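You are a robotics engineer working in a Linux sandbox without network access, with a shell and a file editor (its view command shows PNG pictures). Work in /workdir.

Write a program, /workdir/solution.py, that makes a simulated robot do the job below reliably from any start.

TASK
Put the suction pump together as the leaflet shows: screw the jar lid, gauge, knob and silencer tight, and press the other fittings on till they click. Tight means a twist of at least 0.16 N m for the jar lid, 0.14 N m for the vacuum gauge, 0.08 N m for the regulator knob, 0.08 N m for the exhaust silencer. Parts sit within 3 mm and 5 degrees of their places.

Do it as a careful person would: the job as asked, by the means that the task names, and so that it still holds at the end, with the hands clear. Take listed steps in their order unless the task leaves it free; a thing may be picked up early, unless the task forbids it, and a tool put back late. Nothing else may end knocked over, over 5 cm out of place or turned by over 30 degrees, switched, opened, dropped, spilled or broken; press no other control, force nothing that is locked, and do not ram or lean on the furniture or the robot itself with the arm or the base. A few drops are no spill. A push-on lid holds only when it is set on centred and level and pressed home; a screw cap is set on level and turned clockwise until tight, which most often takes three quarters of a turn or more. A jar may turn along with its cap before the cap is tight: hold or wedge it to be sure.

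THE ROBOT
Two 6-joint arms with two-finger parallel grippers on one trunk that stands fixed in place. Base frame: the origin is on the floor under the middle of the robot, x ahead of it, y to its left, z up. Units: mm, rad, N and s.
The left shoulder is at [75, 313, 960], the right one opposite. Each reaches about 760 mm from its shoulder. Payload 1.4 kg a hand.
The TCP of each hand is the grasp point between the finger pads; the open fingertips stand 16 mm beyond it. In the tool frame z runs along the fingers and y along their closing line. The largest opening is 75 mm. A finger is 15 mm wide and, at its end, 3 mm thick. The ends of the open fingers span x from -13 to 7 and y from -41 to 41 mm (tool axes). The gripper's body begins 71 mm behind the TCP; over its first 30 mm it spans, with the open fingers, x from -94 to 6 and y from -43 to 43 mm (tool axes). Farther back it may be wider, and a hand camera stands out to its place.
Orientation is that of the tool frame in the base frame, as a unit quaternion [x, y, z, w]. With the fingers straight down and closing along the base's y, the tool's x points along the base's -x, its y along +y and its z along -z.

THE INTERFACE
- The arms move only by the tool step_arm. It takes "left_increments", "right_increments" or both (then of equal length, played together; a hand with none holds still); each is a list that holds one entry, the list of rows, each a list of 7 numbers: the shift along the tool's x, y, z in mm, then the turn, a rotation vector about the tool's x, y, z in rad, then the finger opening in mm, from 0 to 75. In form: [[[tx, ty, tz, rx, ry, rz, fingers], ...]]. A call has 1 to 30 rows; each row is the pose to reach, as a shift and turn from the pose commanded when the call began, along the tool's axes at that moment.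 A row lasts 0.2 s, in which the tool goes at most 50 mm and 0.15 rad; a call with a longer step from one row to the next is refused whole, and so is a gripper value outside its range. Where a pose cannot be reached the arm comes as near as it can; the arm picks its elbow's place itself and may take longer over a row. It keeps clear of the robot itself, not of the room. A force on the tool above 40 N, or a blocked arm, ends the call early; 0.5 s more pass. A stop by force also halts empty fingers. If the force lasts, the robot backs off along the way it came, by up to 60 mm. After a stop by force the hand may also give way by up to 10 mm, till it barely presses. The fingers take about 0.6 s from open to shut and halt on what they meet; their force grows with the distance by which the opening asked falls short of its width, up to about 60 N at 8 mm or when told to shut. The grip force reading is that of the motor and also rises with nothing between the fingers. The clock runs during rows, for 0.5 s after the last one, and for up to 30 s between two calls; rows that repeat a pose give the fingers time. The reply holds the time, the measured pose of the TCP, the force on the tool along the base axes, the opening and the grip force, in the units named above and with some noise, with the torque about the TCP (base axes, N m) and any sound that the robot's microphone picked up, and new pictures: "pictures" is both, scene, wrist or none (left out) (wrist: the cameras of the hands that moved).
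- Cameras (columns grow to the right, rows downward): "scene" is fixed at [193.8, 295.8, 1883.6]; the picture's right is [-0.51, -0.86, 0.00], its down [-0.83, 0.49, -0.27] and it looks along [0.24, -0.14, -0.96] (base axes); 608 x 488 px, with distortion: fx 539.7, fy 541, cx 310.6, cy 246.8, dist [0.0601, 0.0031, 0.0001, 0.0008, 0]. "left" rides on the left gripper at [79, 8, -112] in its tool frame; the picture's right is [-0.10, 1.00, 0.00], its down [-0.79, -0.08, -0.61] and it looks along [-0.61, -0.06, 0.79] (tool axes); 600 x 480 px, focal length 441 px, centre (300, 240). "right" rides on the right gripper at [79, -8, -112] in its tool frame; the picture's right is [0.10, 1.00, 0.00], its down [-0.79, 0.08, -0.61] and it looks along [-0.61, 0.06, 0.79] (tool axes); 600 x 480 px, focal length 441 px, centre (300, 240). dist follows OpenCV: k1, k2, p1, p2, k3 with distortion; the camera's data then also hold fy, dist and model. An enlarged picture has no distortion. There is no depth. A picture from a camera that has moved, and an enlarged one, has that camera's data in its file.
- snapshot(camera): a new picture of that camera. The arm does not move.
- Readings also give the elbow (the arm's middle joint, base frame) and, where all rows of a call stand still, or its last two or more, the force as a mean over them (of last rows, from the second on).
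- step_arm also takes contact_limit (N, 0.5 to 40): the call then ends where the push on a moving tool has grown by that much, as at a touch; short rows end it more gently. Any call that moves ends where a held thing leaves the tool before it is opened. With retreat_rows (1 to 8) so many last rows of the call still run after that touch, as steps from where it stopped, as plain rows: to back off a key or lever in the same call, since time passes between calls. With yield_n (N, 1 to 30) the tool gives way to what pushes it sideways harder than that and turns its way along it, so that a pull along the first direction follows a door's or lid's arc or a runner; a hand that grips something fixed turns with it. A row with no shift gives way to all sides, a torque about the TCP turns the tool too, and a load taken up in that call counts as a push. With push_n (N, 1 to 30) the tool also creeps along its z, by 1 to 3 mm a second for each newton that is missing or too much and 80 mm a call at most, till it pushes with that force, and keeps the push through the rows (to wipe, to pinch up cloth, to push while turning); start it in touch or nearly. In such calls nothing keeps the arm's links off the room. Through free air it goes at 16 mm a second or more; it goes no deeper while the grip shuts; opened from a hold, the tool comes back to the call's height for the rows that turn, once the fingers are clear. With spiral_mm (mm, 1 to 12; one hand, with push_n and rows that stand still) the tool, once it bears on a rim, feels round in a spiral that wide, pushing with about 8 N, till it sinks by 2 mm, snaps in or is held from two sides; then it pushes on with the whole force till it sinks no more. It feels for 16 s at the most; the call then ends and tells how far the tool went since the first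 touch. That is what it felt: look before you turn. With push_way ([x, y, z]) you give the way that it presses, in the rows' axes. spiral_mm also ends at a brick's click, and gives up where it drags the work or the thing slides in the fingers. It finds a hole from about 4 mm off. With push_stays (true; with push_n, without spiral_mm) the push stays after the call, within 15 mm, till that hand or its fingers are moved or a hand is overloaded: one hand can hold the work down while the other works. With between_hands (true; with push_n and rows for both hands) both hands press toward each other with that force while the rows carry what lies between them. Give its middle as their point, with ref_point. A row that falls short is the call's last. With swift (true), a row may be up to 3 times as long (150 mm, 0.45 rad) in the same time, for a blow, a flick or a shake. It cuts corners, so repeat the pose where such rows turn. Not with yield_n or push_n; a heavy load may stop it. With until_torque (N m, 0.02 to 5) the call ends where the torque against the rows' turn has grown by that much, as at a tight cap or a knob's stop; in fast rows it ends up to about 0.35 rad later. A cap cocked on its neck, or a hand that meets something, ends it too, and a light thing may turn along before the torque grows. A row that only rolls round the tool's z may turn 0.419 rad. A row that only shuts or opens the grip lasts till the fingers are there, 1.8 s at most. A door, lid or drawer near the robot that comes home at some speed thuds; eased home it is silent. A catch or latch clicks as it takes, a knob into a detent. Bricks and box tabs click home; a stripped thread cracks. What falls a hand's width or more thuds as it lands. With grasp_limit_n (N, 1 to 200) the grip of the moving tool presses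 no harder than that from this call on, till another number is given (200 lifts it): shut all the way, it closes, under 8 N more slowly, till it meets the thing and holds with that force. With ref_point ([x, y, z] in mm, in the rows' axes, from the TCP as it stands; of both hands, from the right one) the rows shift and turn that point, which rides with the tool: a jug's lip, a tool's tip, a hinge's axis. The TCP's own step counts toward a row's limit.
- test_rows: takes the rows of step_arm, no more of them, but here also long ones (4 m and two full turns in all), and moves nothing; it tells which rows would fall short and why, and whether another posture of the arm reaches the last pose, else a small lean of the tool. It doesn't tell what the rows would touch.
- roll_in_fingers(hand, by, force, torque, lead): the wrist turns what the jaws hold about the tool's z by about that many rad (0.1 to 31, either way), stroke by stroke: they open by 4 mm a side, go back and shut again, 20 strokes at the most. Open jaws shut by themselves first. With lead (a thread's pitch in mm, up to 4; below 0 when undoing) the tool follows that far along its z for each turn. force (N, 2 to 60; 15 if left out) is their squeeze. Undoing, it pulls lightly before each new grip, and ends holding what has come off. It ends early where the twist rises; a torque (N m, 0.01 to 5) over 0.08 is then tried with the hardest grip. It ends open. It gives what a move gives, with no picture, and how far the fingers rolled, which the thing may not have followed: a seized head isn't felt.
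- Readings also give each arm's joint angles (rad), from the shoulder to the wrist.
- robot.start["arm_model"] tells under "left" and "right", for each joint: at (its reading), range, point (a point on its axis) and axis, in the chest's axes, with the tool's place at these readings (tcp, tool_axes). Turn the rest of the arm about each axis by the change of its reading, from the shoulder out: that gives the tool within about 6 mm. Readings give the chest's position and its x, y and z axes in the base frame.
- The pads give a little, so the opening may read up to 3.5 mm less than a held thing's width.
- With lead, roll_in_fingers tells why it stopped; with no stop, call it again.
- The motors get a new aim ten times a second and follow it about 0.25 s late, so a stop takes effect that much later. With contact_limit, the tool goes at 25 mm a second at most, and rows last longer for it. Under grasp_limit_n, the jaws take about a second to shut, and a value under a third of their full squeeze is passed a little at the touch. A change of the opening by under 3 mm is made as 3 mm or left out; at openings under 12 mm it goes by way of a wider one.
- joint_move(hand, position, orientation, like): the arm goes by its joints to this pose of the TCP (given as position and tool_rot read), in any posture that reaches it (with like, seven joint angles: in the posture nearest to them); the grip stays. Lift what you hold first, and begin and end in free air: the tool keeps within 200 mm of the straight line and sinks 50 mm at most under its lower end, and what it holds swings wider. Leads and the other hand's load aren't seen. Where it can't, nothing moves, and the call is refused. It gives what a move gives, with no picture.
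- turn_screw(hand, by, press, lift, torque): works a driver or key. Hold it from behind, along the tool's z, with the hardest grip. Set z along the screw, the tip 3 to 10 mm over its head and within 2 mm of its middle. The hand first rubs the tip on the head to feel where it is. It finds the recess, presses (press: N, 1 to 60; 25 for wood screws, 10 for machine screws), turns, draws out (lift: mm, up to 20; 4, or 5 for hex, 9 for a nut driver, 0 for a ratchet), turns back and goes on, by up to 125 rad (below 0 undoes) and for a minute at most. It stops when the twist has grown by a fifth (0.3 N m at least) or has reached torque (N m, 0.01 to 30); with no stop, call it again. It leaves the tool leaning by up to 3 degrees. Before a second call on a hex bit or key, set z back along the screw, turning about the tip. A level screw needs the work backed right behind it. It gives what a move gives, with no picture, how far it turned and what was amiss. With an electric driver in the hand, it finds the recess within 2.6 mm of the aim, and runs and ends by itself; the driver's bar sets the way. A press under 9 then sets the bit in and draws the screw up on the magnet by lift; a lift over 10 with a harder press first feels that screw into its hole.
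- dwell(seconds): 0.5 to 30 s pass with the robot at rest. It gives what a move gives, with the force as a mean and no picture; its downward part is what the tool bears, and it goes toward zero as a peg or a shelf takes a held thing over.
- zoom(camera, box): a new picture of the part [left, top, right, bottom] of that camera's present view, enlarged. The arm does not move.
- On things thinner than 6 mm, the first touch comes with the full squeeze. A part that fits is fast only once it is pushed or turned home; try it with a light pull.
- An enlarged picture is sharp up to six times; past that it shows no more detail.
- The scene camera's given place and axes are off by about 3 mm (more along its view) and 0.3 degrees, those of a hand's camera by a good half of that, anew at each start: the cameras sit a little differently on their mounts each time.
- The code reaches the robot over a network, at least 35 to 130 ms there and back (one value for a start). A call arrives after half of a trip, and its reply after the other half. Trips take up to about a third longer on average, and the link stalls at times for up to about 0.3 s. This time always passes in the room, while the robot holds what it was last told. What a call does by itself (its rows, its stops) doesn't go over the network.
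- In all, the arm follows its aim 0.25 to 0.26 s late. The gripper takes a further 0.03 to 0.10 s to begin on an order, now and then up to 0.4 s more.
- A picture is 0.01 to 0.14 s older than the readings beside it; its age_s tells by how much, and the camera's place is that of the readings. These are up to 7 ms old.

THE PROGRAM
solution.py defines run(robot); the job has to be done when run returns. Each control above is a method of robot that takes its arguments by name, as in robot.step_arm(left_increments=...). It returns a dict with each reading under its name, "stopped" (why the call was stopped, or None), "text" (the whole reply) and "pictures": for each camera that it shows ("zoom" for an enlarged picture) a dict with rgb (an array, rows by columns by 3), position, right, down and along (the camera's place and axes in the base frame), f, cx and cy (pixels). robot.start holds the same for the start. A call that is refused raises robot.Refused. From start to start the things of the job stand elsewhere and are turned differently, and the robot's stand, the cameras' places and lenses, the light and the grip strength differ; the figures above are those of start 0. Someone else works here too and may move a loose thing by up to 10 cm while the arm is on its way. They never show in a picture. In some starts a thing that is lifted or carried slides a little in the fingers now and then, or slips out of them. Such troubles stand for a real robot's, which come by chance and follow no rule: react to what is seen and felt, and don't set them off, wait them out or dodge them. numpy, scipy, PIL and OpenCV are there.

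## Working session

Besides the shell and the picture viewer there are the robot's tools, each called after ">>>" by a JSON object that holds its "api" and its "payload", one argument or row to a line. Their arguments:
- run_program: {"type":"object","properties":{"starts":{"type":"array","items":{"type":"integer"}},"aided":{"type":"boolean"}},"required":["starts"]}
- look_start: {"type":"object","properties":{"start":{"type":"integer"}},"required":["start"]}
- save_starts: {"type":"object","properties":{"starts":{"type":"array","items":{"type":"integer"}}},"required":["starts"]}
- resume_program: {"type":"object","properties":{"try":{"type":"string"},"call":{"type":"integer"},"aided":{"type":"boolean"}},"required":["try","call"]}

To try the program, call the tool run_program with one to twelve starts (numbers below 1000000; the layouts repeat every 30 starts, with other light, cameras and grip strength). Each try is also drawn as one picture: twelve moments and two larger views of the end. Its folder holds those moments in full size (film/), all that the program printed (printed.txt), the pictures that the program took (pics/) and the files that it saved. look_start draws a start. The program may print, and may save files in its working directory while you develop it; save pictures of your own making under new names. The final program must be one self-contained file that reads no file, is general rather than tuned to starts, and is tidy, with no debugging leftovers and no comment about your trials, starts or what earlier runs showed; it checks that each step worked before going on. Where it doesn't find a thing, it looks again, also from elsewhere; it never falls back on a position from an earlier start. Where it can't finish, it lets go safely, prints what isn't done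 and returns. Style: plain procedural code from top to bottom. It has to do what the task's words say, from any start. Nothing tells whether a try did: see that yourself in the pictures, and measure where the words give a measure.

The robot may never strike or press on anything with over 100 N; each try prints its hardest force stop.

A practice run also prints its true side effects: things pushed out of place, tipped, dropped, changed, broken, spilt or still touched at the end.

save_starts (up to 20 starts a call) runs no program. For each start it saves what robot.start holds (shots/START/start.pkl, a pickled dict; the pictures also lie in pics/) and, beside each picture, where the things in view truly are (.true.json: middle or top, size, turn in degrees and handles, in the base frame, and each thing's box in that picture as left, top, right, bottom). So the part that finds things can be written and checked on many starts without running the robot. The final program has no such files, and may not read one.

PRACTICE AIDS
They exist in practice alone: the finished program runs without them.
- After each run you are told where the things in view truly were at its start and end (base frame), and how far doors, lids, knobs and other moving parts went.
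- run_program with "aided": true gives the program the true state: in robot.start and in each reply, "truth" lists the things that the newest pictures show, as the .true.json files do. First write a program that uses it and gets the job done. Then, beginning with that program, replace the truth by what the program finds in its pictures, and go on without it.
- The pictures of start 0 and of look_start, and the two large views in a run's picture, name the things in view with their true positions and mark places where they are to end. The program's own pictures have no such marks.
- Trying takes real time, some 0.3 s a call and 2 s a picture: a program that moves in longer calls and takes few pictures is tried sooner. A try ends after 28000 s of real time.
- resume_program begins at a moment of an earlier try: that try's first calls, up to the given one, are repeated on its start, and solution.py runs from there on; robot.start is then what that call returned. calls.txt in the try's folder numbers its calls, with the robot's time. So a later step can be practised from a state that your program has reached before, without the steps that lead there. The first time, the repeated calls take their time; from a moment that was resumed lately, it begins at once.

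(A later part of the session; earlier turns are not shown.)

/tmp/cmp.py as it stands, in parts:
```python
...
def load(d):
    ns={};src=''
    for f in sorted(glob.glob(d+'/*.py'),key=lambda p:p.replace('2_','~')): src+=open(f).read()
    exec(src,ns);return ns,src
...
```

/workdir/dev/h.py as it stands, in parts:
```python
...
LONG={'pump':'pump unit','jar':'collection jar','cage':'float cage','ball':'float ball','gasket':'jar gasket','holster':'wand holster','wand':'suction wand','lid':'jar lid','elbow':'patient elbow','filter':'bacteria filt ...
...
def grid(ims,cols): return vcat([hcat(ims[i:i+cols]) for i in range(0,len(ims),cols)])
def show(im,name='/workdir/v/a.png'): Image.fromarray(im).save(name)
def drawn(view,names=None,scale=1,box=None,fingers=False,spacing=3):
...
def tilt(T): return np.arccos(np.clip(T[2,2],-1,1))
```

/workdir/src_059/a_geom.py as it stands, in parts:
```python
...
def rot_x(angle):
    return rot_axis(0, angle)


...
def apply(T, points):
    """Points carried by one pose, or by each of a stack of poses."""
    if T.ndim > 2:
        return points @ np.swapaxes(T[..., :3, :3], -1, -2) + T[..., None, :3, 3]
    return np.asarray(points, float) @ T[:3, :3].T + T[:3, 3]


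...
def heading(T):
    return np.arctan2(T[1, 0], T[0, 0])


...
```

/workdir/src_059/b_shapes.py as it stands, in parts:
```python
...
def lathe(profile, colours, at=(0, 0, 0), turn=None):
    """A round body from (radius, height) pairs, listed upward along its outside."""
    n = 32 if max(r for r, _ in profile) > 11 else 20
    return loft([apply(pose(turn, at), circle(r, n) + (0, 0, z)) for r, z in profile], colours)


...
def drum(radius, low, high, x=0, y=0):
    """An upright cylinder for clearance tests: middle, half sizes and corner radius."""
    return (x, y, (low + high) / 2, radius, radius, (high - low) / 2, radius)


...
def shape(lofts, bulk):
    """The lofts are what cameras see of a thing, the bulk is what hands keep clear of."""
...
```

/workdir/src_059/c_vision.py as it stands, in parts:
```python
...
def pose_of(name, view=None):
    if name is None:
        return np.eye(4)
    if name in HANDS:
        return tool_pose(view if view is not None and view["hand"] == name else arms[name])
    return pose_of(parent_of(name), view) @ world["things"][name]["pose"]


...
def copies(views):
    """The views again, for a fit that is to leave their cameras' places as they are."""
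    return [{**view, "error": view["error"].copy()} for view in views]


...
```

>>> {"api": "run_program", "payload": {
  "starts": [322,325,326,330,331,332,333,334,335,336,337,338],
  "aided": true
}}

```text
start 322: the program ran to its end; ended at 498 s after 261 calls; force stops 0; side effects: none; picture: runs/062_start322/film.png
truly, at the start (base frame, mm): pump unit middle [439.0, 79.0, 799.0], turned -22.0 degrees; collection jar middle [469.0, 453.0, 794.0], turned -83.0 degrees; float cage middle [528.0, 330.0, 768.0], turned -57.0 degrees; float ball middle [398.0, 315.0, 753.0], turned -90.0 degrees; jar gasket middle [398.0, 400.0, 756.0], turned -90.0 degrees; wand holster middle [578.0, 459.0, 783.0], turned 134.0 degrees; suction wand middle [520.0, -282.0, 813.0], turned -83.0 degrees; jar lid middle [393.0, 480.0, 764.0], turned -90.0 degrees; patient elbow middle [302.0, 340.0, 757.0], turned -90.0 degrees; bacteria filter middle [452.0, -154.0, 767.0], turned 76.0 degrees; link pipe middle [335.0, -312.0, 752.0], turned -164.0 degrees; vacuum gauge middle [458.0, -295.0, 759.0], turned 80.0 degrees; regulator knob middle [335.0, -270.0, 758.0], turned -88.0 degrees; exhaust silencer middle [350.0, -207.0, 757.0], turned -129.0 degrees; carrying handle middle [549.0, -229.0, 775.0], turned 21.0 degrees; jar tray middle [403.0, 400.0, 752.0], turned -90.0 degrees
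truly, at the end (base frame, mm): pump unit middle [439.0, 79.0, 799.0], turned -22.0 degrees; collection jar middle [357.0, 112.0, 810.0], turned -112.0 degrees; wand holster middle [578.0, 459.0, 783.0], turned 134.0 degrees; suction wand middle [520.0, -282.0, 813.0], turned -83.0 degrees; jar lid middle [357.0, 112.0, 870.0], turned 19.0 degrees; patient elbow middle [366.0, 87.0, 889.0], turned 19.0 degrees; bacteria filter middle [452.0, -154.0, 767.0], turned 76.0 degrees; link pipe middle [335.0, -312.0, 752.0], turned -164.0 degrees; vacuum gauge middle [458.0, -295.0, 759.0], turned 80.0 degrees; regulator knob middle [335.0, -270.0, 758.0], turned -88.0 degrees; exhaust silencer middle [350.0, -207.0, 757.0], turned -129.0 degrees; carrying handle middle [549.0, -229.0, 775.0], turned 21.0 degrees; jar tray middle [402.0, 400.0, 752.0], turned -90.0 degrees; fittings tray middle [411.0, -210.0, 762.0], turned -83.0 degrees

start 325: the program ran to its end; ended at 518 s after 264 calls; force stops 0; side effects: none; picture: runs/062_start325/film.png
truly, at the start (base frame, mm): pump unit middle [379.0, 147.0, 799.0], turned -23.0 degrees; collection jar middle [600.0, 430.0, 790.0], turned 77.0 degrees; float cage middle [528.0, 515.0, 768.0], turned 178.0 degrees; float ball middle [390.0, 333.0, 753.0], turned -91.0 degrees; jar gasket middle [391.0, 418.0, 756.0], turned -91.0 degrees; wand holster middle [516.0, 369.0, 786.0], turned -179.0 degrees; suction wand middle [491.0, -226.0, 813.0], turned -87.0 degrees; jar lid middle [387.0, 498.0, 764.0], turned -91.0 degrees; patient elbow middle [294.0, 359.0, 757.0], turned -91.0 degrees; bacteria filter middle [389.0, -60.0, 768.0], turned -87.0 degrees; link pipe middle [300.0, -157.0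, 752.0], turned 61.0 degrees; vacuum gauge middle [399.0, -126.0, 759.0], turned -154.0 degrees; regulator knob middle [374.0, -209.0, 758.0], turned 133.0 degrees; exhaust silencer middle [272.0, -227.0, 757.0], turned -93.0 degrees; carrying handle middle [509.0, -137.0, 776.0], turned 114.0 degrees; jar tray middle [396.0, 418.0, 752.0], turned -91.0 degrees
truly, at the end (base frame, mm): pump unit middle [379.0, 147.0, 799.0], turned -23.0 degrees; collection jar middle [298.0, 182.0, 810.0], turned 66.0 degrees; wand holster middle [516.0, 368.0, 786.0], turned -179.0 degrees; suction wand middle [491.0, -226.0, 813.0], turned -87.0 degrees; jar lid middle [298.0, 182.0, 870.0], turned 35.0 degrees; patient elbow middle [313.0, 160.0, 889.0], turned 33.0 degrees; bacteria filter middle [389.0, -60.0, 768.0], turned -87.0 degrees; link pipe middle [300.0, -157.0, 752.0], turned 61.0 degrees; vacuum gauge middle [399.0, -126.0, 759.0], turned -154.0 degrees; regulator knob middle [374.0, -209.0, 758.0], turned 133.0 degrees; exhaust silencer middle [272.0, -227.0, 757.0], turned -93.0 degrees; carrying handle middle [509.0, -137.0, 776.0], turned 114.0 degrees; jar tray middle [395.0, 418.0, 752.0], turned -91.0 degrees

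start 326: the program ran to its end; ended at 697 s after 360 calls; force stops 0; side effects: none; picture: runs/062_start326/film.png
truly, at the start (base frame, mm): pump unit middle [517.0, 151.0, 799.0], turned 165.0 degrees; collection jar middle [570.0, 543.0, 794.0], turned -89.0 degrees; float cage middle [677.0, 436.0, 764.0], turned -52.0 degrees; float ball middle [476.0, 377.0, 753.0], turned -89.0 degrees; jar gasket middle [475.0, 462.0, 756.0], turned -89.0 degrees; wand holster middle [587.0, 433.0, 786.0], turned -29.0 degrees; suction wand middle [629.0, -227.0, 813.0], turned -86.0 degrees; jar lid middle [470.0, 542.0, 764.0], turned -89.0 degrees; patient elbow middle [380.0, 401.0, 757.0], turned -89.0 degrees; bacteria filter middle [495.0, -61.0, 767.0], turned 145.0 degrees; link pipe middle [431.0, -77.0, 752.0], turned 35.0 degrees; vacuum gauge middle [458.0, -180.0, 759.0], turned 163.0 degrees; regulator knob middle [565.0, -141.0, 758.0], turned 106.0 degrees; exhaust silencer middle [430.0, -257.0, 757.0], turned -34.0 degrees; carrying handle middle [621.0, -74.0, 752.0], turned -101.0 degrees; jar tray middle [480.0, 462.0, 752.0], turned -89.0 degrees
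truly, at the end (base frame, mm): pump unit middle [497.0, 157.0, 799.0], turned 168.0 degrees; collection jar middle [583.0, 139.0, 810.0], turned -102.0 degrees; wand holster middle [594.0, 436.0, 786.0], turned -28.0 degrees; suction wand middle [629.0, -227.0, 813.0], turned -86.0 degrees; jar lid middle [583.0, 139.0, 870.0], turned 48.0 degrees; patient elbow middle [603.0, 121.0, 889.0], turned 49.0 degrees; bacteria filter middle [495.0, -61.0, 767.0], turned 145.0 degrees; link pipe middle [431.0, -77.0, 752.0], turned 35.0 degrees; vacuum gauge middle [458.0, -180.0, 759.0], turned 163.0 degrees; regulator knob middle [565.0, -141.0, 758.0], turned 106.0 degrees; exhaust silencer middle [430.0, -257.0, 757.0], turned -34.0 degrees; carrying handle middle [621.0, -74.0, 752.0], turned -101.0 degrees; jar tray middle [487.0, 463.0, 752.0], turned -88.0 degrees

start 330: the program ran to its end; ended at 658 s after 342 calls; force stops 1, the hardest at 40 N; side effects: none; picture: runs/062_start330/film.png
truly, at the start (base frame, mm): pump unit middle [487.0, 197.0, 799.0], turned 84.0 degrees; collection jar middle [541.0, 573.0, 794.0], turned -91.0 degrees; float cage middle [619.0, 381.0, 764.0], turned 95.0 degrees; float ball middle [444.0, 409.0, 753.0], turned -91.0 degrees; jar gasket middle [445.0, 494.0, 756.0], turned -91.0 degrees; wand holster middle [625.0, 528.0, 783.0], turned -80.0 degrees; suction wand middle [534.0, -198.0, 813.0], turned -91.0 degrees; jar lid middle [441.0, 574.0, 764.0], turned -91.0 degrees; patient elbow middle [348.0, 435.0, 757.0], turned -91.0 degrees; bacteria filter middle [440.0, -27.0, 768.0], turned -91.0 degrees; link pipe middle [335.0, -83.0, 768.0], turned -90.0 degrees; vacuum gauge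 middle [431.0, -126.0, 759.0], turned -71.0 degrees; regulator knob middle [408.0, -216.0, 758.0], turned 30.0 degrees; exhaust silencer middle [373.0, -70.0, 756.0], turned -84.0 degrees; carrying handle middle [570.0, -99.0, 775.0], turned 161.0 degrees; fittings tray middle [435.0, -112.0, 762.0], turned -91.0 degrees
truly, at the end (base frame, mm): pump unit middle [398.0, 181.0, 799.0], turned 83.0 degrees; collection jar middle [387.0, 93.0, 810.0], turned -97.0 degrees; wand holster middle [625.0, 528.0, 783.0], turned -80.0 degrees; suction wand middle [534.0, -198.0, 813.0], turned -91.0 degrees; jar lid middle [387.0, 93.0, 870.0], turned 21.0 degrees; patient elbow middle [397.0, 68.0, 890.0], turned 21.0 degrees; bacteria filter middle [440.0, -27.0, 768.0], turned -91.0 degrees; link pipe middle [335.0, -83.0, 768.0], turned -90.0 degrees; vacuum gauge middle [431.0, -126.0, 759.0], turned -71.0 degrees; regulator knob middle [408.0, -216.0, 758.0], turned 30.0 degrees; exhaust silencer middle [373.0, -70.0, 756.0], turned -84.0 degrees; carrying handle middle [570.0, -99.0, 775.0], turned 161.0 degrees; jar tray middle [450.0, 492.0, 752.0], turned -91.0 degrees

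start 331: the program ran to its end; ended at 588 s after 305 calls; force stops 0; side effects: none; picture: runs/062_start331/film.png
truly, at the start (base frame, mm): pump unit middle [488.0, 46.0, 799.0], turned 144.0 degrees; collection jar middle [596.0, 397.0, 794.0], turned -113.0 degrees; float cage middle [581.0, 309.0, 768.0], turned 79.0 degrees; float ball middle [498.0, 265.0, 753.0], turned -90.0 degrees; jar gasket middle [498.0, 350.0, 756.0], turned -90.0 degrees; wand holster middle [687.0, 375.0, 783.0], turned 67.0 degrees; suction wand middle [615.0, -339.0, 813.0], turned -84.0 degrees; jar lid middle [493.0, 430.0, 764.0], turned -90.0 degrees; patient elbow middle [402.0, 290.0, 757.0], turned -90.0 degrees; bacteria filter middle [465.0, -260.0, 767.0], turned 140.0 degrees; link pipe middle [404.0, -248.0, 768.0], turned -84.0 degrees; vacuum gauge middle [554.0, -253.0, 759.0], turned 28.0 degrees; regulator knob middle [538.0, -370.0, 758.0], turned 169.0 degrees; exhaust silencer middle [453.0, -324.0, 756.0], turned 158.0 degrees; carrying handle middle [639.0, -173.0, 775.0], turned -7.0 degrees; jar tray middle [503.0, 350.0, 752.0], turned -90.0 degrees
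truly, at the end (base frame, mm): pump unit middle [488.0, 46.0, 799.0], turned 144.0 degrees; collection jar middle [559.0, -6.0, 810.0], turned -126.0 degrees; wand holster middle [687.0, 375.0, 783.0], turned 67.0 degrees; suction wand middle [615.0, -339.0, 813.0], turned -84.0 degrees; jar lid middle [559.0, -6.0, 870.0], turned 41.0 degrees; patient elbow middle [577.0, -26.0, 889.0], turned 41.0 degrees; bacteria filter middle [465.0, -260.0, 767.0], turned 140.0 degrees; link pipe middle [404.0, -248.0, 768.0], turned -84.0 degrees; vacuum gauge middle [554.0, -253.0, 759.0], turned 28.0 degrees; regulator knob middle [538.0, -370.0, 758.0], turned 169.0 degrees; exhaust silencer middle [453.0, -324.0, 756.0], turned 158.0 degrees; carrying handle middle [639.0, -173.0, 775.0], turned -7.0 degrees; jar tray middle [502.0, 349.0, 752.0], turned -90.0 degrees

start 332: the program ran to its end; ended at 534 s after 284 calls; force stops 0; side effects: none; picture: runs/062_start332/film.png
truly, at the start (base frame, mm): pump unit middle [493.0, -3.0, 799.0], turned -87.0 degrees; collection jar middle [477.0, 376.0, 794.0], turned -99.0 degrees; float cage middle [591.0, 189.0, 764.0], turned 2.0 degrees; float ball middle [393.0, 211.0, 753.0], turned -89.0 degrees; jar gasket middle [391.0, 296.0, 756.0], turned -89.0 degrees; wand holster middle [572.0, 285.0, 783.0], turned 10.0 degrees; suction wand middle [486.0, -383.0, 813.0], turned -92.0 degrees; jar lid middle [384.0, 376.0, 764.0], turned -89.0 degrees; patient elbow middle [296.0, 234.0, 757.0], turned -89.0 degrees; bacteria filter middle [509.0, -324.0, 763.0], turned 48.0 degrees; link pipe middle [302.0, -277.0, 752.0], turned 170.0 degrees; vacuum gauge middle [394.0, -295.0, 759.0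], turned -92.0 degrees; regulator knob middle [434.0, -369.0, 758.0], turned 99.0 degrees; exhaust silencer middle [379.0, -237.0, 757.0], turned 94.0 degrees; carrying handle middle [453.0, -278.0, 752.0], turned -86.0 degrees; fittings tray middle [389.0, -295.0, 762.0], turned -92.0 degrees
truly, at the end (base frame, mm): pump unit middle [493.0, -3.0, 799.0], turned -87.0 degrees; collection jar middle [489.0, 85.0, 810.0], turned -87.0 degrees; float cage middle [490.0, 84.0, 848.0], turned -11.0 degrees; suction wand middle [486.0, -383.0, 813.0], turned -92.0 degrees; jar lid middle [489.0, 85.0, 870.0], turned 48.0 degrees; patient elbow middle [509.0, 67.0, 889.0], turned 48.0 degrees; bacteria filter middle [509.0, -324.0, 763.0], turned 48.0 degrees; link pipe middle [302.0, -277.0, 752.0], turned 170.0 degrees; vacuum gauge middle [394.0, -295.0, 759.0], turned -92.0 degrees; regulator knob middle [434.0, -369.0, 758.0], turned 99.0 degrees; exhaust silencer middle [379.0, -237.0, 757.0], turned 94.0 degrees; carrying handle middle [453.0, -278.0, 752.0], turned -86.0 degrees; jar tray middle [394.0, 297.0, 752.0], turned -89.0 degrees; fittings tray middle [389.0, -295.0, 762.0], turned -92.0 degrees

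start 333: the program ran to its end; ended at 798 s after 442 calls; force stops 0; side effects: none; picture: runs/062_start333/film.png
truly, at the start (base frame, mm): pump unit middle [513.0, 153.0, 799.0], turned -150.0 degrees; collection jar middle [520.0, 437.0, 794.0], turned -99.0 degrees; float cage middle [641.0, 378.0, 764.0], turned 146.0 degrees; float ball middle [441.0, 360.0, 753.0], turned -87.0 degrees; jar gasket middle [436.0, 444.0, 756.0], turned -87.0 degrees; wand holster middle [624.0, 527.0, 783.0], turned 62.0 degrees; suction wand middle [584.0, -230.0, 813.0], turned -87.0 degrees; jar lid middle [426.0, 524.0, 764.0], turned -87.0 degrees; patient elbow middle [343.0, 379.0, 757.0], turned -87.0 degrees; bacteria filter middle [576.0, -104.0, 767.0], turned -139.0 degrees; link pipe middle [390.0, -260.0, 752.0], turned 2.0 degrees; vacuum gauge middle [483.0, -135.0, 759.0], turned -123.0 degrees; regulator knob middle [348.0, -207.0, 758.0], turned 94.0 degrees; exhaust silencer middle [419.0, -73.0, 756.0], turned 55.0 degrees; carrying handle middle [507.0, -228.0, 752.0], turned 166.0 degrees; fittings tray middle [479.0, -150.0, 762.0], turned -87.0 degrees
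truly, at the end (base frame, mm): pump unit middle [475.0, 153.0, 799.0], turned -143.0 degrees; collection jar middle [545.0, 206.0, 810.0], turned -52.0 degrees; float cage middle [545.0, 206.0, 848.0], turned 142.0 degrees; wand holster middle [624.0, 527.0, 783.0], turned 62.0 degrees; suction wand middle [584.0, -230.0, 813.0], turned -87.0 degrees; jar lid middle [545.0, 206.0, 870.0], turned 55.0 degrees; patient elbow middle [567.0, 191.0, 889.0], turned 53.0 degrees; bacteria filter middle [576.0, -104.0, 767.0], turned -139.0 degrees; link pipe middle [390.0, -260.0, 752.0], turned 2.0 degrees; vacuum gauge middle [483.0, -135.0, 759.0], turned -123.0 degrees; regulator knob middle [348.0, -207.0, 758.0], turned 94.0 degrees; exhaust silencer middle [419.0, -73.0, 756.0], turned 55.0 degrees; carrying handle middle [507.0, -228.0, 752.0], turned 166.0 degrees; jar tray middle [440.0, 445.0, 752.0], turned -87.0 degrees

start 334: the program ran to its end; ended at 523 s after 270 calls; force stops 0; side effects: none; picture: runs/062_start334/film.png
truly, at the start (base frame, mm): pump unit middle [524.0, -1.0, 799.0], turned -12.0 degrees; collection jar middle [594.0, 403.0, 794.0], turned -99.0 degrees; float ball middle [474.0, 255.0, 753.0], turned -99.0 degrees; jar gasket middle [488.0, 339.0, 756.0], turned -99.0 degrees; wand holster middle [595.0, 296.0, 786.0], turned -11.0 degrees; suction wand middle [553.0, -385.0, 813.0], turned -90.0 degrees; jar lid middle [496.0, 419.0, 764.0], turned -99.0 degrees; patient elbow middle [383.0, 296.0, 757.0], turned -99.0 degrees; bacteria filter middle [458.0, -215.0, 768.0], turned -90.0 degrees; link pipe middle [355.0, -230.0, 752.0], turned -31.0 degrees; vacuum gauge middle [495.0, -306.0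, 759.0], turned 158.0 degrees; regulator knob middle [333.0, -390.0, 758.0], turned 81.0 degrees; exhaust silencer middle [414.0, -408.0, 757.0], turned 84.0 degrees; carrying handle middle [577.0, -336.0, 766.0], turned -67.0 degrees; jar tray middle [493.0, 338.0, 752.0], turned -99.0 degrees; fittings tray middle [453.0, -300.0, 762.0], turned -90.0 degrees
truly, at the end (base frame, mm): pump unit middle [524.0, -1.0, 799.0], turned -12.0 degrees; collection jar middle [438.0, 17.0, 810.0], turned -102.0 degrees; float cage middle [438.0, 17.0, 848.0], turned 146.0 degrees; wand holster middle [595.0, 296.0, 786.0], turned -11.0 degrees; suction wand middle [553.0, -385.0, 813.0], turned -90.0 degrees; jar lid middle [438.0, 17.0, 870.0], turned 17.0 degrees; patient elbow middle [445.0, -8.0, 889.0], turned 18.0 degrees; bacteria filter middle [458.0, -215.0, 768.0], turned -90.0 degrees; link pipe middle [355.0, -230.0, 752.0], turned -31.0 degrees; vacuum gauge middle [495.0, -306.0, 759.0], turned 158.0 degrees; regulator knob middle [333.0, -390.0, 758.0], turned 81.0 degrees; exhaust silencer middle [414.0, -408.0, 757.0], turned 84.0 degrees; carrying handle middle [577.0, -336.0, 766.0], turned -67.0 degrees; fittings tray middle [453.0, -300.0, 762.0], turned -90.0 degrees; jar tray middle [492.0, 338.0, 752.0], turned -99.0 degrees

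start 335: the program ran to its end; ended at 547 s after 280 calls; force stops 0; side effects: none; picture: runs/062_start335/film.png
truly, at the start (base frame, mm): pump unit middle [518.0, 47.0, 799.0], turned 18.0 degrees; collection jar middle [527.0, 337.0, 794.0], turned 34.0 degrees; float cage middle [645.0, 234.0, 764.0], turned 175.0 degrees; float ball middle [439.0, 260.0, 753.0], turned -92.0 degrees; jar gasket middle [443.0, 345.0, 756.0], turned -92.0 degrees; wand holster middle [626.0, 292.0, 783.0], turned -173.0 degrees; suction wand middle [551.0, -322.0, 813.0], turned -86.0 degrees; jar lid middle [441.0, 425.0, 764.0], turned -92.0 degrees; patient elbow middle [344.0, 289.0, 757.0], turned -92.0 degrees; bacteria filter middle [461.0, -268.0, 767.0], turned 162.0 degrees; link pipe middle [304.0, -252.0, 766.0], turned -115.0 degrees; vacuum gauge middle [388.0, -258.0, 759.0], turned -56.0 degrees; regulator knob middle [483.0, -359.0, 758.0], turned 18.0 degrees; exhaust silencer middle [360.0, -157.0, 757.0], turned -25.0 degrees; carrying handle middle [587.0, -162.0, 775.0], turned -118.0 degrees; jar tray middle [448.0, 345.0, 752.0], turned -92.0 degrees
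truly, at the end (base frame, mm): pump unit middle [518.0, 47.0, 799.0], turned 18.0 degrees; collection jar middle [434.0, 20.0, 810.0], turned 18.0 degrees; float cage middle [435.0, 20.0, 848.0], turned 132.0 degrees; suction wand middle [551.0, -322.0, 813.0], turned -86.0 degrees; jar lid middle [434.0, 20.0, 870.0], turned 34.0 degrees; patient elbow middle [449.0, -2.0, 889.0], turned 35.0 degrees; bacteria filter middle [461.0, -268.0, 767.0], turned 162.0 degrees; link pipe middle [304.0, -252.0, 766.0], turned -115.0 degrees; vacuum gauge middle [388.0, -258.0, 759.0], turned -56.0 degrees; regulator knob middle [483.0, -359.0, 758.0], turned 18.0 degrees; exhaust silencer middle [360.0, -157.0, 757.0], turned -25.0 degrees; carrying handle middle [587.0, -162.0, 775.0], turned -118.0 degrees; jar tray middle [446.0, 345.0, 752.0], turned -92.0 degrees; fittings tray middle [446.0, -244.0, 762.0], turned -86.0 degrees

start 336: the program ran to its end; ended at 765 s after 382 calls; force stops 0; side effects: none; picture: runs/062_start336/film.png
truly, at the start (base frame, mm): pump unit middle [484.0, 79.0, 799.0], turned 173.0 degrees; collection jar middle [596.0, 481.0, 794.0], turned -90.0 degrees; float cage middle [671.0, 360.0, 764.0], turned -154.0 degrees; jar gasket middle [501.0, 401.0, 756.0], turned -90.0 degrees; wand holster middle [689.0, 282.0, 783.0], turned -169.0 degrees; suction wand middle [601.0, -289.0, 813.0], turned -84.0 degrees; jar lid middle [496.0, 481.0, 764.0], turned -90.0 degrees; patient elbow middle [404.0, 342.0, 757.0], turned -90.0 degrees; bacteria filter middle [492.0, -283.0, 767.0], turned -43.0 degrees; link pipe middle [408.0, -236.0, 752.0], turned 3.0 degrees; vacuum gauge middle [506.0, -184.0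, 759.0], turned -171.0 degrees; regulator knob middle [427.0, -153.0, 758.0], turned 97.0 degrees; exhaust silencer middle [559.0, -314.0, 756.0], turned -33.0 degrees; carrying handle middle [601.0, -124.0, 775.0], turned 21.0 degrees; jar tray middle [506.0, 401.0, 752.0], turned -90.0 degrees; fittings tray middle [492.0, -215.0, 762.0], turned -84.0 degrees
truly, at the end (base frame, mm): pump unit middle [484.0, 79.0, 799.0], turned 173.0 degrees; collection jar middle [572.0, 67.0, 810.0], turned -97.0 degrees; float cage middle [572.0, 67.0, 848.0], turned 180.0 degrees; wand holster middle [689.0, 282.0, 783.0], turned -169.0 degrees; suction wand middle [601.0, -289.0, 813.0], turned -84.0 degrees; jar lid middle [572.0, 67.0, 870.0], turned 55.0 degrees; patient elbow middle [593.0, 52.0, 889.0], turned 54.0 degrees; bacteria filter middle [492.0, -283.0, 767.0], turned -43.0 degrees; link pipe middle [408.0, -236.0, 752.0], turned 3.0 degrees; vacuum gauge middle [506.0, -184.0, 759.0], turned -171.0 degrees; regulator knob middle [427.0, -153.0, 758.0], turned 97.0 degrees; exhaust silencer middle [559.0, -314.0, 756.0], turned -33.0 degrees; carrying handle middle [601.0, -124.0, 775.0], turned 21.0 degrees; jar tray middle [505.0, 402.0, 752.0], turned -90.0 degrees

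start 337: the program ran to its end; ended at 545 s after 287 calls; force stops 0; side effects: none; picture: runs/062_start337/film.png
truly, at the start (base frame, mm): pump unit middle [382.0, 15.0, 799.0], turned 172.0 degrees; collection jar middle [479.0, 422.0, 794.0], turned -65.0 degrees; float cage middle [568.0, 438.0, 764.0], turned -167.0 degrees; float ball middle [407.0, 254.0, 753.0], turned -88.0 degrees; jar gasket middle [403.0, 338.0, 756.0], turned -88.0 degrees; wand holster middle [534.0, 323.0, 786.0], turned 34.0 degrees; suction wand middle [509.0, -342.0, 813.0], turned -92.0 degrees; jar lid middle [395.0, 418.0, 764.0], turned -88.0 degrees; patient elbow middle [309.0, 274.0, 757.0], turned -88.0 degrees; bacteria filter middle [451.0, -156.0, 767.0], turned -139.0 degrees; link pipe middle [263.0, -246.0, 766.0], turned -60.0 degrees; vacuum gauge middle [441.0, -311.0, 759.0], turned -92.0 degrees; regulator knob middle [330.0, -326.0, 758.0], turned -52.0 degrees; exhaust silencer middle [368.0, -188.0, 757.0], turned 16.0 degrees; carrying handle middle [545.0, -185.0, 775.0], turned 35.0 degrees; jar tray middle [408.0, 339.0, 752.0], turned -88.0 degrees
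truly, at the end (base frame, mm): pump unit middle [382.0, 15.0, 799.0], turned 172.0 degrees; collection jar middle [469.0, 3.0, 810.0], turned -98.0 degrees; wand holster middle [533.0, 323.0, 786.0], turned 34.0 degrees; suction wand middle [509.0, -342.0, 813.0], turned -92.0 degrees; jar lid middle [469.0, 3.0, 870.0], turned 38.0 degrees; patient elbow middle [485.0, -18.0, 889.0], turned 40.0 degrees; bacteria filter middle [451.0, -156.0, 767.0], turned -139.0 degrees; link pipe middle [263.0, -246.0, 766.0], turned -60.0 degrees; vacuum gauge middle [441.0, -311.0, 759.0], turned -92.0 degrees; regulator knob middle [330.0, -326.0, 758.0], turned -52.0 degrees; exhaust silencer middle [368.0, -188.0, 757.0], turned 16.0 degrees; carrying handle middle [545.0, -185.0, 775.0], turned 35.0 degrees; jar tray middle [408.0, 338.0, 752.0], turned -88.0 degrees; fittings tray middle [412.0, -254.0, 762.0], turned -92.0 degrees

start 338: the program ran to its end; ended at 497 s after 257 calls; force stops 0; side effects: none; picture: runs/062_start338/film.png
truly, at the start (base frame, mm): pump unit middle [404.0, 151.0, 799.0], turned 36.0 degrees; collection jar middle [421.0, 553.0, 794.0], turned -93.0 degrees; float cage middle [445.0, 405.0, 768.0], turned 74.0 degrees; float ball middle [316.0, 393.0, 753.0], turned -93.0 degrees; jar gasket middle [321.0, 478.0, 756.0], turned -93.0 degrees; wand holster middle [530.0, 361.0, 783.0], turned -147.0 degrees; suction wand middle [457.0, -238.0, 813.0], turned -90.0 degrees; jar lid middle [321.0, 558.0, 764.0], turned -93.0 degrees; bacteria filter middle [310.0, -78.0, 767.0], turned 84.0 degrees; link pipe middle [368.0, -270.0, 766.0], turned 59.0 degrees; vacuum gauge middle [412.0, -62.0, 759.0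], turned 12.0 degrees; regulator knob middle [417.0, -172.0, 758.0], turned -34.0 degrees; exhaust silencer middle [276.0, -161.0, 756.0], turned 12.0 degrees; carrying handle middle [502.0, -126.0, 775.0], turned -45.0 degrees; fittings tray middle [357.0, -153.0, 762.0], turned -90.0 degrees; jar tray middle [326.0, 478.0, 752.0], turned -93.0 degrees
truly, at the end (base frame, mm): pump unit middle [404.0, 151.0, 799.0], turned 36.0 degrees; collection jar middle [333.0, 99.0, 810.0], turned -143.0 degrees; float cage middle [333.0, 99.0, 848.0], turned 15.0 degrees; wand holster middle [530.0, 361.0, 783.0], turned -147.0 degrees; suction wand middle [457.0, -238.0, 813.0], turned -90.0 degrees; jar lid middle [333.0, 99.0, 870.0], turned 5.0 degrees; patient elbow middle [335.0, 73.0, 889.0], turned 1.0 degrees; bacteria filter middle [310.0, -78.0, 767.0], turned 84.0 degrees; link pipe middle [368.0, -270.0, 766.0], turned 59.0 degrees; vacuum gauge middle [412.0, -62.0, 759.0], turned 12.0 degrees; regulator knob middle [417.0, -172.0, 758.0], turned -34.0 degrees; exhaust silencer middle [276.0, -161.0, 756.0], turned 12.0 degrees; carrying handle middle [502.0, -126.0, 775.0], turned -45.0 degrees; jar tray middle [326.0, 478.0, 752.0], turned -93.0 degrees; fittings tray middle [357.0, -153.0, 762.0], turned -90.0 degrees
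```

```bash
cd /workdir && export OMP_NUM_THREADS=1 OPENBLAS_NUM_THREADS=1 && ls runs/062_*/insp_* | wc -l && cat > dev/z1.py <<'EOF'
exec(open('/workdir/dev/h.py').read())
ims=[]
for p in sorted(glob.glob('/workdir/runs/062_start338/insp_*.pkl'))[:2]+sorted(glob.glob('/workdir/runs/062_start325/insp_*.pkl'))[1:2]:
    name,views,(w,a),tr=pickle.load(open(p,'rb'));world.update(w);arms.update(a)
    print(p,name,[(v['close']['f'],v['close']['image'].shape) for v in views])
    ims+=[drawn(v['close'],['lid','elbow'],0.66,(300,240,240),spacing=6) for v in views]
show(grid(ims,4))
EOF
python dev/z1.py
```

```text
27
/workdir/runs/062_start338/insp_221.pkl lid [(1202.7, (480, 600, 3)), (1114.1, (480, 600, 3)), (1640.9, (480, 600, 3)), (1735.1, (480, 600, 3))]
/workdir/runs/062_start338/insp_256.pkl elbow [(1097.9, (480, 600, 3)), (1252.5, (480, 600, 3)), (1282.9, (480, 600, 3)), (1297.1, (480, 600, 3))]
/workdir/runs/062_start325/insp_263.pkl elbow [(1392.6, (480, 600, 3)), (1230.7, (480, 600, 3)), (1591.6, (480, 600, 3)), (1093.4, (480, 600, 3))]
```

View /workdir/v/a.png

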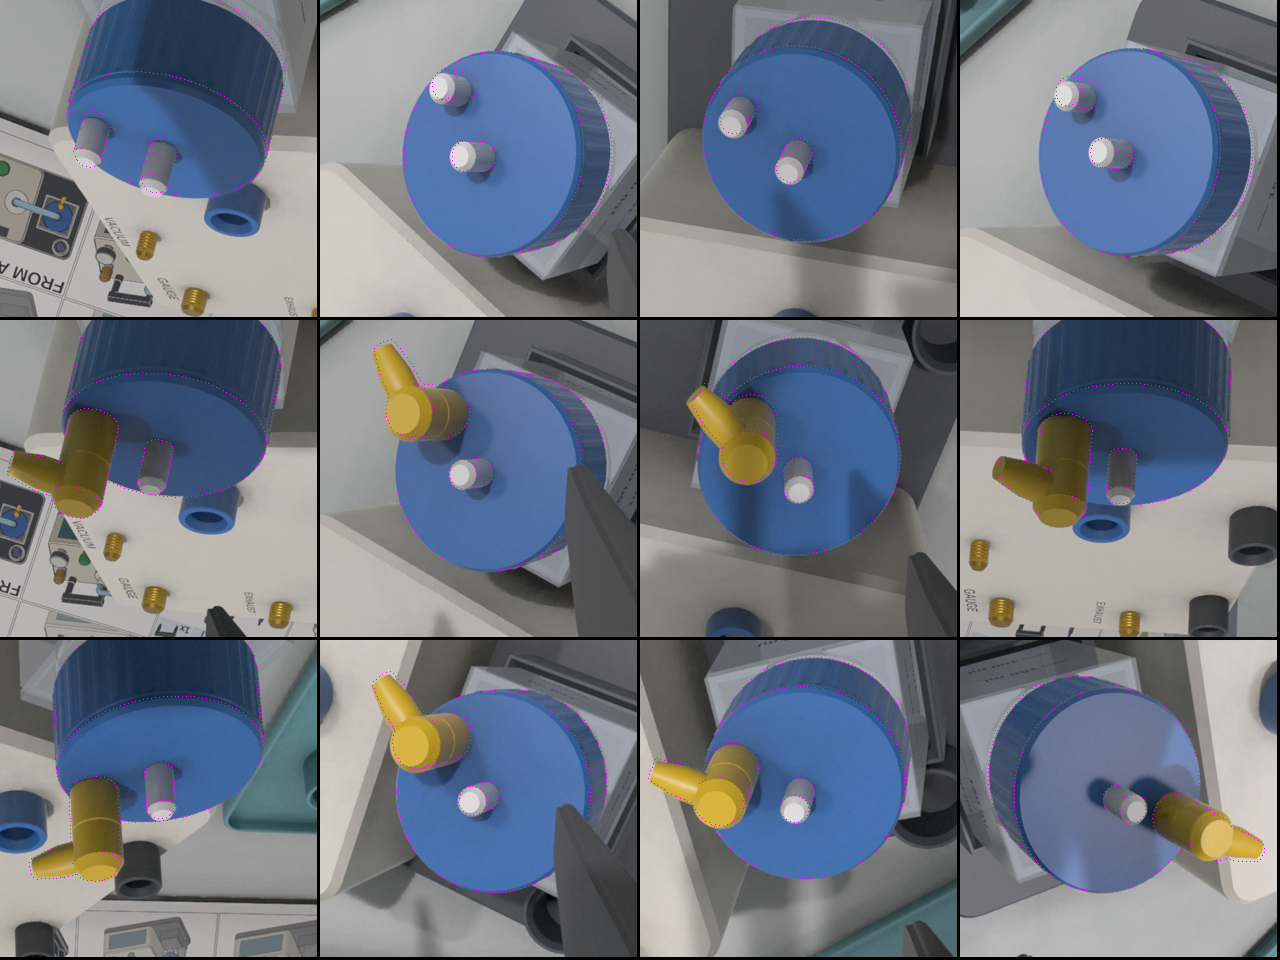

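```bash
cd /workdir && export OMP_NUM_THREADS=1 OPENBLAS_NUM_THREADS=1 && grep -n '"elbow"\|"lid"\|"pipe"' src/f_plan.py && cat > dev/z2.py <<'EOF'
exec(open('/workdir/dev/h.py').read())
D=[]
for p in sorted(glob.glob('/workdir/runs/062_*/insp_*.pkl')):
    name,views,(w,a),tr=pickle.load(open(p,'rb'))
    D.append((p[-16:-4],name,[v['close'] for v in views],w,a,tr))
import copy
W=lambda x:(x+180)%360-180
def load(d):
    world.update(copy.deepcopy(d[3]));arms.update(d[4]);return copies(d[2])
if __name__=='__main__':
  R=[]
  for d in D:
    if d[1]!='elbow': continue
    tr=d[5];t=tr['patient elbow']['yaw']-tr['jar lid']['yaw'];row=[]
    views=load(d);row.append(np.degrees(heading(world['things']['elbow']['pose']))-t)
    for sp in ((0.01,0.01,0.7,0.005,0.005,0.2),(0.01,0.01,0.7,0.0001,0.0001,0.2),TURNING):
        views=load(d);t0=time.time()
        s=fit(views,{'lid':TURNING,'elbow':sp},MEDIUM+NARROW,steady=True)
        E=world['things']['elbow']['pose'];top=apply(E,(0,0,20))
        row.append(np.degrees(heading(E)-np.arctan2(top[0],-top[1]))-t)
    R.append(row);print(d[0],t,np.round(row,1),E[:3,3],np.degrees(tilt(E)).round(1),'%.2f %.2f'%(s['lid'][0],s['elbow'][0]),'%.1fs'%(time.time()-t0))
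  print(np.mean(R,0),np.std(R,0))
EOF
python dev/z2.py
```

```text
41:    "lid": job("screw", "jar", (0, 0, 89.6), 17.5, 4,
51:    "elbow": job("press", "lid", (0, -20.3, 26.3), 13.5, 8,
60:    "pipe": job("press", "pump", (-46.3, 0, DECK + 32), 14, 8,
167:        costs += ((38 if name == "pipe" else 34) / hardest_push(hand, joints_at(hand, T))) ** 10
322/insp_260 0.0 [-0.5 -1.2 -1.2 -0.6] [  0.18 -19.95  25.18] 0.3 0.52 0.51 0.5s
325/insp_263 -2.0 [ 2.6 -0.9 -0.3 -0.5] [  0.87 -20.03  25.24] 0.7 0.56 0.51 0.6s
326/insp_359 1.0 [-1.1  0.   0.1  0.4] [ -0.6  -19.96  25.24] 0.7 0.56 0.50 0.5s
330/insp_340 0.0 [-0.4 -1.6 -1.9 -1.5] [  0.22 -20.01  26.37] 0.9 0.49 0.48 0.6s
331/insp_304 0.0 [ 0.3 -1.4 -1.2 -0.7] [  1.   -20.04  25.27] 0.7 0.57 0.51 0.5s
332/insp_283 0.0 [-1.3  0.3  0.2 -0.2] [  0.15 -19.89  25.33] 0.9 0.57 0.47 0.5s
333/insp_416 -3.0 [-0.9 -0.7 -0.7 -0.9] [  0.28 -19.99  25.12] 0.4 0.55 0.55 0.5s
333/insp_441 -2.0 [2.  0.7 0.8 0.2] [  0.24 -20.02  25.2 ] 0.6 0.58 0.53 0.5s
334/insp_269 1.0 [-1.   2.2  0.4  2. ] [  0.01 -19.75  25.74] 3.2 0.58 0.51 0.6s
335/insp_279 1.0 [-0.3  1.3  0.9  1.1] [ -0.12 -19.88  25.23] 0.6 0.51 0.48 0.5s
336/insp_381 -1.0 [-0.1  0.1  0.1  0.2] [ -0.04 -20.01  25.1 ] 0.3 0.53 0.46 0.5s
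337/insp_286 2.0 [-1.4 -1.5 -1.8 -0.6] [ -0.43 -19.98  25.17] 0.9 0.50 0.46 0.5s
338/insp_256 -4.0 [2.6 0.5 0.  0.3] [  0.63 -19.84  25.29] 0.9 0.53 0.49 0.6s
[ 0.04 -0.17 -0.35 -0.07] [1.38 1.1  0.89 0.88]
```

```bash
cd /workdir && export OMP_NUM_THREADS=1 OPENBLAS_NUM_THREADS=1 && cat > dev/z3.py <<'EOF'
__name__='x';exec(open('/workdir/dev/z2.py').read())
P=dict(r=29,z1=24,r2=27.4,top=26.3,pr=4,pt=39.6,pc=1.8,pd=1.3,off=20.3,er=7,ez=23.5,er2=5.3,et=26,bz=19.7,br=4.5,b1=12,br2=3,b2=20)
def build(P):
    globals().update({'_'+k:v for k,v in P.items()})
    pg=lambda y:lathe([(0,_top),(_pr,_top),(_pr,_pt-_pc),(_pr-_pd,_pt),(0,_pt)],WHITE,(0,y,0))
    SHAPES['lid']=shape([lathe([(0, 22), (24.5, 22), (24.5, 2.5), (27, 0), (_r, 0), (_r, _z1), (_r2, _top), (0, _top)], BLUE),pg(0),pg(-_off)],[drum(29,0,26)])
    SHAPES['elbow']=shape([lathe([(0, 14), (4.2, 14), (4.2, 2.5), (6.3, 0), (_er, 0), (_er, _ez), (_er2, _et), (0, _et)], YELLOW),
                    lathe([(_br, 4), (_br, _b1), (_br2, _b2), (0, _b2)], YELLOW, (0, 0, _bz), rot_x(np.pi / 2))],[drum(7,0,26)])
S={}
def score(P,keep=False,blurs=(1.6,1,1)):
    build(P);tot=0;E=[];Z=[]
    for k,d in enumerate(D[:20]):
        views=load(d)
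        if k in S: world['things']=copy.deepcopy(S[k][0]);views=copies(S[k][1])
        s=fit(views,dict.fromkeys({'lid',d[1]},TURNING),blurs,steady=True)
        tot+=sum(v[0] for v in s.values())
        if keep: S[k]=(copy.deepcopy(world['things']),views)
        if d[1]=='elbow':
            tr=d[5];T=world['things']['elbow']['pose'];top=apply(T,(0,0,20));Z.append(T[:3,3])
            E.append(np.degrees(heading(T)-np.arctan2(top[0],-top[1]))-tr['patient elbow']['yaw']+tr['jar lid']['yaw'])
    if keep: print('%.3f'%tot,np.round(E,1),np.std(E).round(2),np.median(Z,0),{k:round(v,2) for k,v in P.items()},flush=True)
    return tot
score(P,True,MEDIUM)
for step in (0.4,0.3,0.2):
    best=score(P)
    for k in P:
        for sg in (1,-1):
            Q={**P,k:P[k]+sg*step};s=score(Q)
            if s>best: P,best=Q,s;break
    score(P,True,NARROW)
EOF
timeout 570 python dev/z3.py
```

```text
15.474 [-0.6 -0.5  0.4 -1.5 -0.7 -0.2 -0.9  0.2  2.   1.1] 0.97 [  0.18 -19.98  25.24] {'r': 29, 'z1': 24, 'r2': 27.4, 'top': 26.3, 'pr': 4, 'pt': 39.6, 'pc': 1.8, 'pd': 1.3, 'off': 20.3, 'er': 7, 'ez': 23.5, 'er2': 5.3, 'et': 26, 'bz': 19.7, 'br': 4.5, 'b1': 12, 'br2': 3, 'b2': 20}
15.888 [-0.3 -0.4  0.9 -1.1 -0.2 -0.4 -0.8  0.1  2.8  1.1] 1.09 [  0.23 -20.1   24.8 ] {'r': 29, 'z1': 24, 'r2': 27.0, 'top': 26.3, 'pr': 4, 'pt': 39.6, 'pc': 1.8, 'pd': 1.3, 'off': 19.9, 'er': 7, 'ez': 23.9, 'er2': 5.7, 'et': 26, 'bz': 19.7, 'br': 4.5, 'b1': 11.6, 'br2': 3, 'b2': 20}
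16.371 [-0.5 -0.6  0.7 -1.1 -0.4 -0.2 -0.7  0.   2.1  1.2] 0.95 [  0.26 -20.15  25.15] {'r': 29, 'z1': 24, 'r2': 27.0, 'top': 26.3, 'pr': 4, 'pt': 39.6, 'pc': 1.8, 'pd': 1.0, 'off': 19.9, 'er': 7.3, 'ez': 23.6, 'er2': 5.7, 'et': 26, 'bz': 19.4, 'br': 4.5, 'b1': 11.6, 'br2': 3, 'b2': 20}
16.855 [-0.6 -0.2  0.7 -1.  -0.2 -0.1 -0.7  0.2  2.2  1.2] 0.93 [  0.16 -20.26  25.56] {'r': 29.2, 'z1': 24.2, 'r2': 27.2, 'top': 26.3, 'pr': 4, 'pt': 39.8, 'pc': 1.8, 'pd': 1.0, 'off': 20.1, 'er': 7.3, 'ez': 23.4, 'er2': 5.5, 'et': 26.2, 'bz': 19.2, 'br': 4.5, 'b1': 11.8, 'br2': 3, 'b2': 20}
```

```bash
cd /workdir && export OMP_NUM_THREADS=1 OPENBLAS_NUM_THREADS=1 && cat > dev/z4.py <<'EOF'
__name__='x';exec(open('/workdir/dev/z2.py').read())
ims=[]
for d in D:
    if d[1]=='elbow' and d[0][:3] in sys.argv[1:]:
        views=load(d);fit(views,{'lid':TURNING,'elbow':TURNING},MEDIUM+NARROW,steady=True)
        ims+=[drawn(v,['lid','elbow'],1.3,(300,240,240),spacing=5) for v in views]
show(grid(ims,2))
EOF
python dev/z4.py 334
```

```text
(no output)
```

View /workdir/v/a.png

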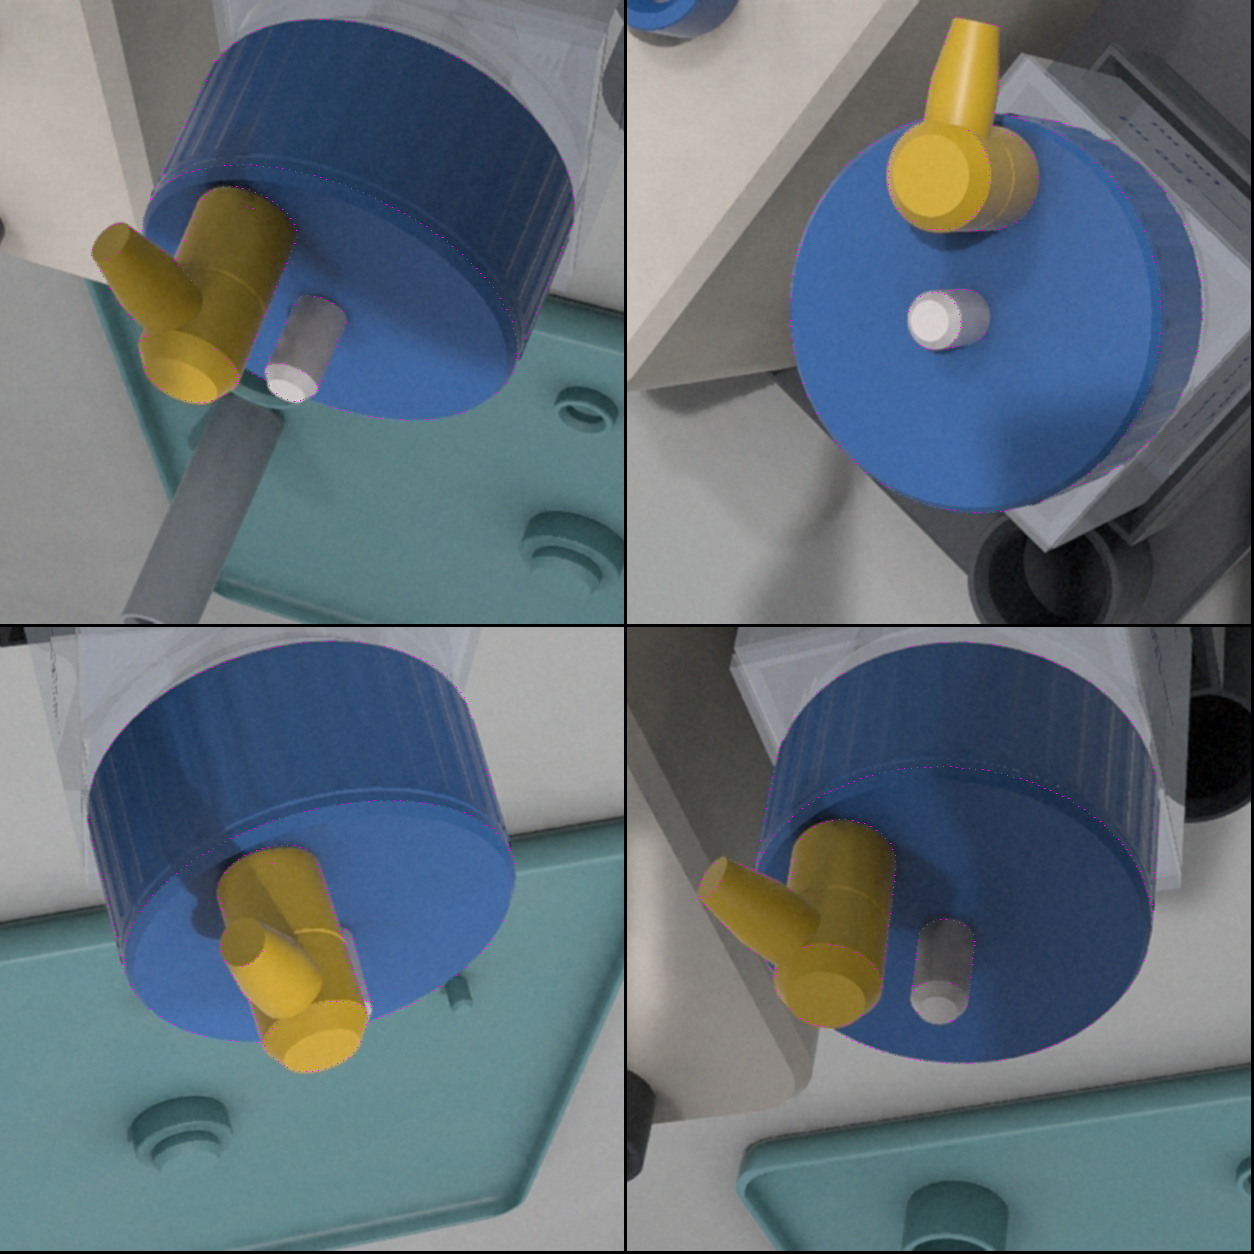

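```bash
cd /workdir && export OMP_NUM_THREADS=1 OPENBLAS_NUM_THREADS=1 && cat > dev/z5.py <<'EOF'
__name__='x';exec(open('/workdir/dev/z2.py').read())
R=[]
for d in D:
    tr=d[5];views=load(d)
    h=lambda n:np.degrees(heading(pose_of(n))-heading(pose_of('pump')))-tr[LONG[n]]['yaw']+tr['pump unit']['yaw']
    if d[1]=='lid':
        a=W(h('lid'));fit(views,{'lid':TURNING},MEDIUM+NARROW,steady=True);le=(a,W(h('lid')),tr['jar lid']['yaw']);continue
    t=tr['patient elbow']['yaw']-tr['jar lid']['yaw']
    s=fit(views,{'lid':TURNING,'elbow':(.7,.7,.7,.03,.03,.2)},MEDIUM+NARROW,steady=True)
    E=world['things']['elbow']['pose'];row=[]
    for z in (0,6,12,20):
        top=apply(E,(0,0,z));row.append(np.degrees(heading(E)-np.arctan2(top[0],-top[1]))-t)
    row+=[W(h('elbow')),*le[:2]]
    R.append(row);print(d[0],t,np.round(row,1),np.degrees(tilt(E)).round(1),tr['patient elbow']['tilt'],tr['jar lid']['tilt'],le[2],tr['jar lid']['yaw'])
print(np.mean(R,0),np.std(R,0))
EOF
python dev/z5.py; cat dev/fin.py; python dev/fin.py 060 | tail -12
```

```text
322/insp_260 0.0 [-1.  -0.9 -0.7 -0.6 -0.2 -1.2  0.2] 0.4 0 0 20.0 19.0
325/insp_263 -2.0 [-0.1 -0.2 -0.4 -0.7 -0.3 -1.2 -3.3] 0.9 1 0 34.0 35.0
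326/insp_359 1.0 [-0.7 -0.4 -0.   0.4 -0.6  0.4  0.1] 1.1 0 0 48.0 48.0
330/insp_340 0.0 [-1.3 -1.4 -1.4 -1.4 -0.8  0.4  2.5] 1.1 2 0 20.0 21.0
331/insp_304 0.0 [-1.4 -1.2 -1.  -0.7 -0.5 -0.8  0.2] 1.0 0 0 41.0 41.0
332/insp_283 0.0 [-0.9 -0.7 -0.4 -0.1 -0.   0.1  0.4] 1.1 1 0 49.0 48.0
333/insp_416 -3.0 [-1.  -1.  -0.9 -0.9 -0.6 -0.5 -0.6] 0.6 0 0 54.0 53.0
333/insp_441 -2.0 [ 0.6  0.5  0.4  0.2  0.2 -0.5 -0.6] 0.7 0 0 54.0 55.0
334/insp_269 1.0 [-1.4 -0.2  0.9  2.4  0.4  1.5  0.9] 4.2 2 0 16.0 17.0
335/insp_279 1.0 [ 0.7  0.8  0.9  1.1  0.2 -0.2 -0.2] 0.8 0 0 35.0 34.0
336/insp_381 -1.0 [-0.2 -0.   0.1  0.2  0.6  0.2  0.7] 0.4 0 0 55.0 55.0
337/insp_286 2.0 [-1.7 -1.3 -0.9 -0.4 -0.8  0.6  1.1] 1.3 0 0 38.0 38.0
338/insp_256 -4.0 [-1.5 -1.  -0.4  0.3 -0.5 -4.7 -3.7] 2.0 0 0 6.0 5.0
[-0.75 -0.53 -0.31 -0.02 -0.22 -0.44 -0.17] [0.77 0.65 0.7  0.95 0.44 1.42 1.62]
"""last true pose of each part against its seat"""
exec(open('/workdir/dev/h.py').read())
for d in sorted(sum([glob.glob(f'/workdir/runs/{a}*/log.pkl') for a in sys.argv[1:]],[])):
    M,log=pickle.load(open(d,'rb'));tr={};at={};hist=[]
    for n,(name,kw,r) in log.items():
        for t in r.get('truth',[]): tr[t['name']]=t
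        for t in r.get('truth',[]):
            at[t['name']]=(n,dict(tr))
            if t['name']=='suction wand' and t['centre'][2]<836 and t['centre'][2]>830 and (not hist or hist[-1][1]!=t['tilt']): hist.append((n,t['tilt']))
    o=[]
    for p in PARTS:
        if p in('ball','elbow'): continue
        n,T=at[LONG[p]];blank();G=truth_pose(T['pump unit'],'pump');G[2,3]=TABLE_Z;put('pump',G)
        for q in PARTS: put(q,seat_poses(q)[0])
        e=np.array(T[LONG[p]]['centre'])-middle_of(p);tl=T[LONG[p]]['tilt']
        if length(e)>1.9 or tl>1: o.append(f'{p}{e.round(1)}/{tl}')
    print(d.split('/')[3][4:],*o,hist)
start245 cage[-0.5 -1.9 -0.3]/0 gasket[-0.5 -1.9 -0.8]/0 [(708, 0)]
start246 [(627, 1), (629, 4), (654, 2), (664, 1)]
start250 [(664, 0)]
start251 [(564, 1), (566, 0)]
start252 wand[ 0.4 -0.5 -0.3]/2 [(605, 1), (607, 2)]
start253 wand[ 0.6  0.2 -0.3]/3 [(605, 3)]
start254 [(568, 0)]
start255 wand[-0.  -0.5 -0.3]/2 [(589, 2)]
start256 [(583, 4), (609, 5), (618, 0)]
start257 wand[ 0.  -0.2 -0.3]/3 [(623, 1), (624, 3)]
```

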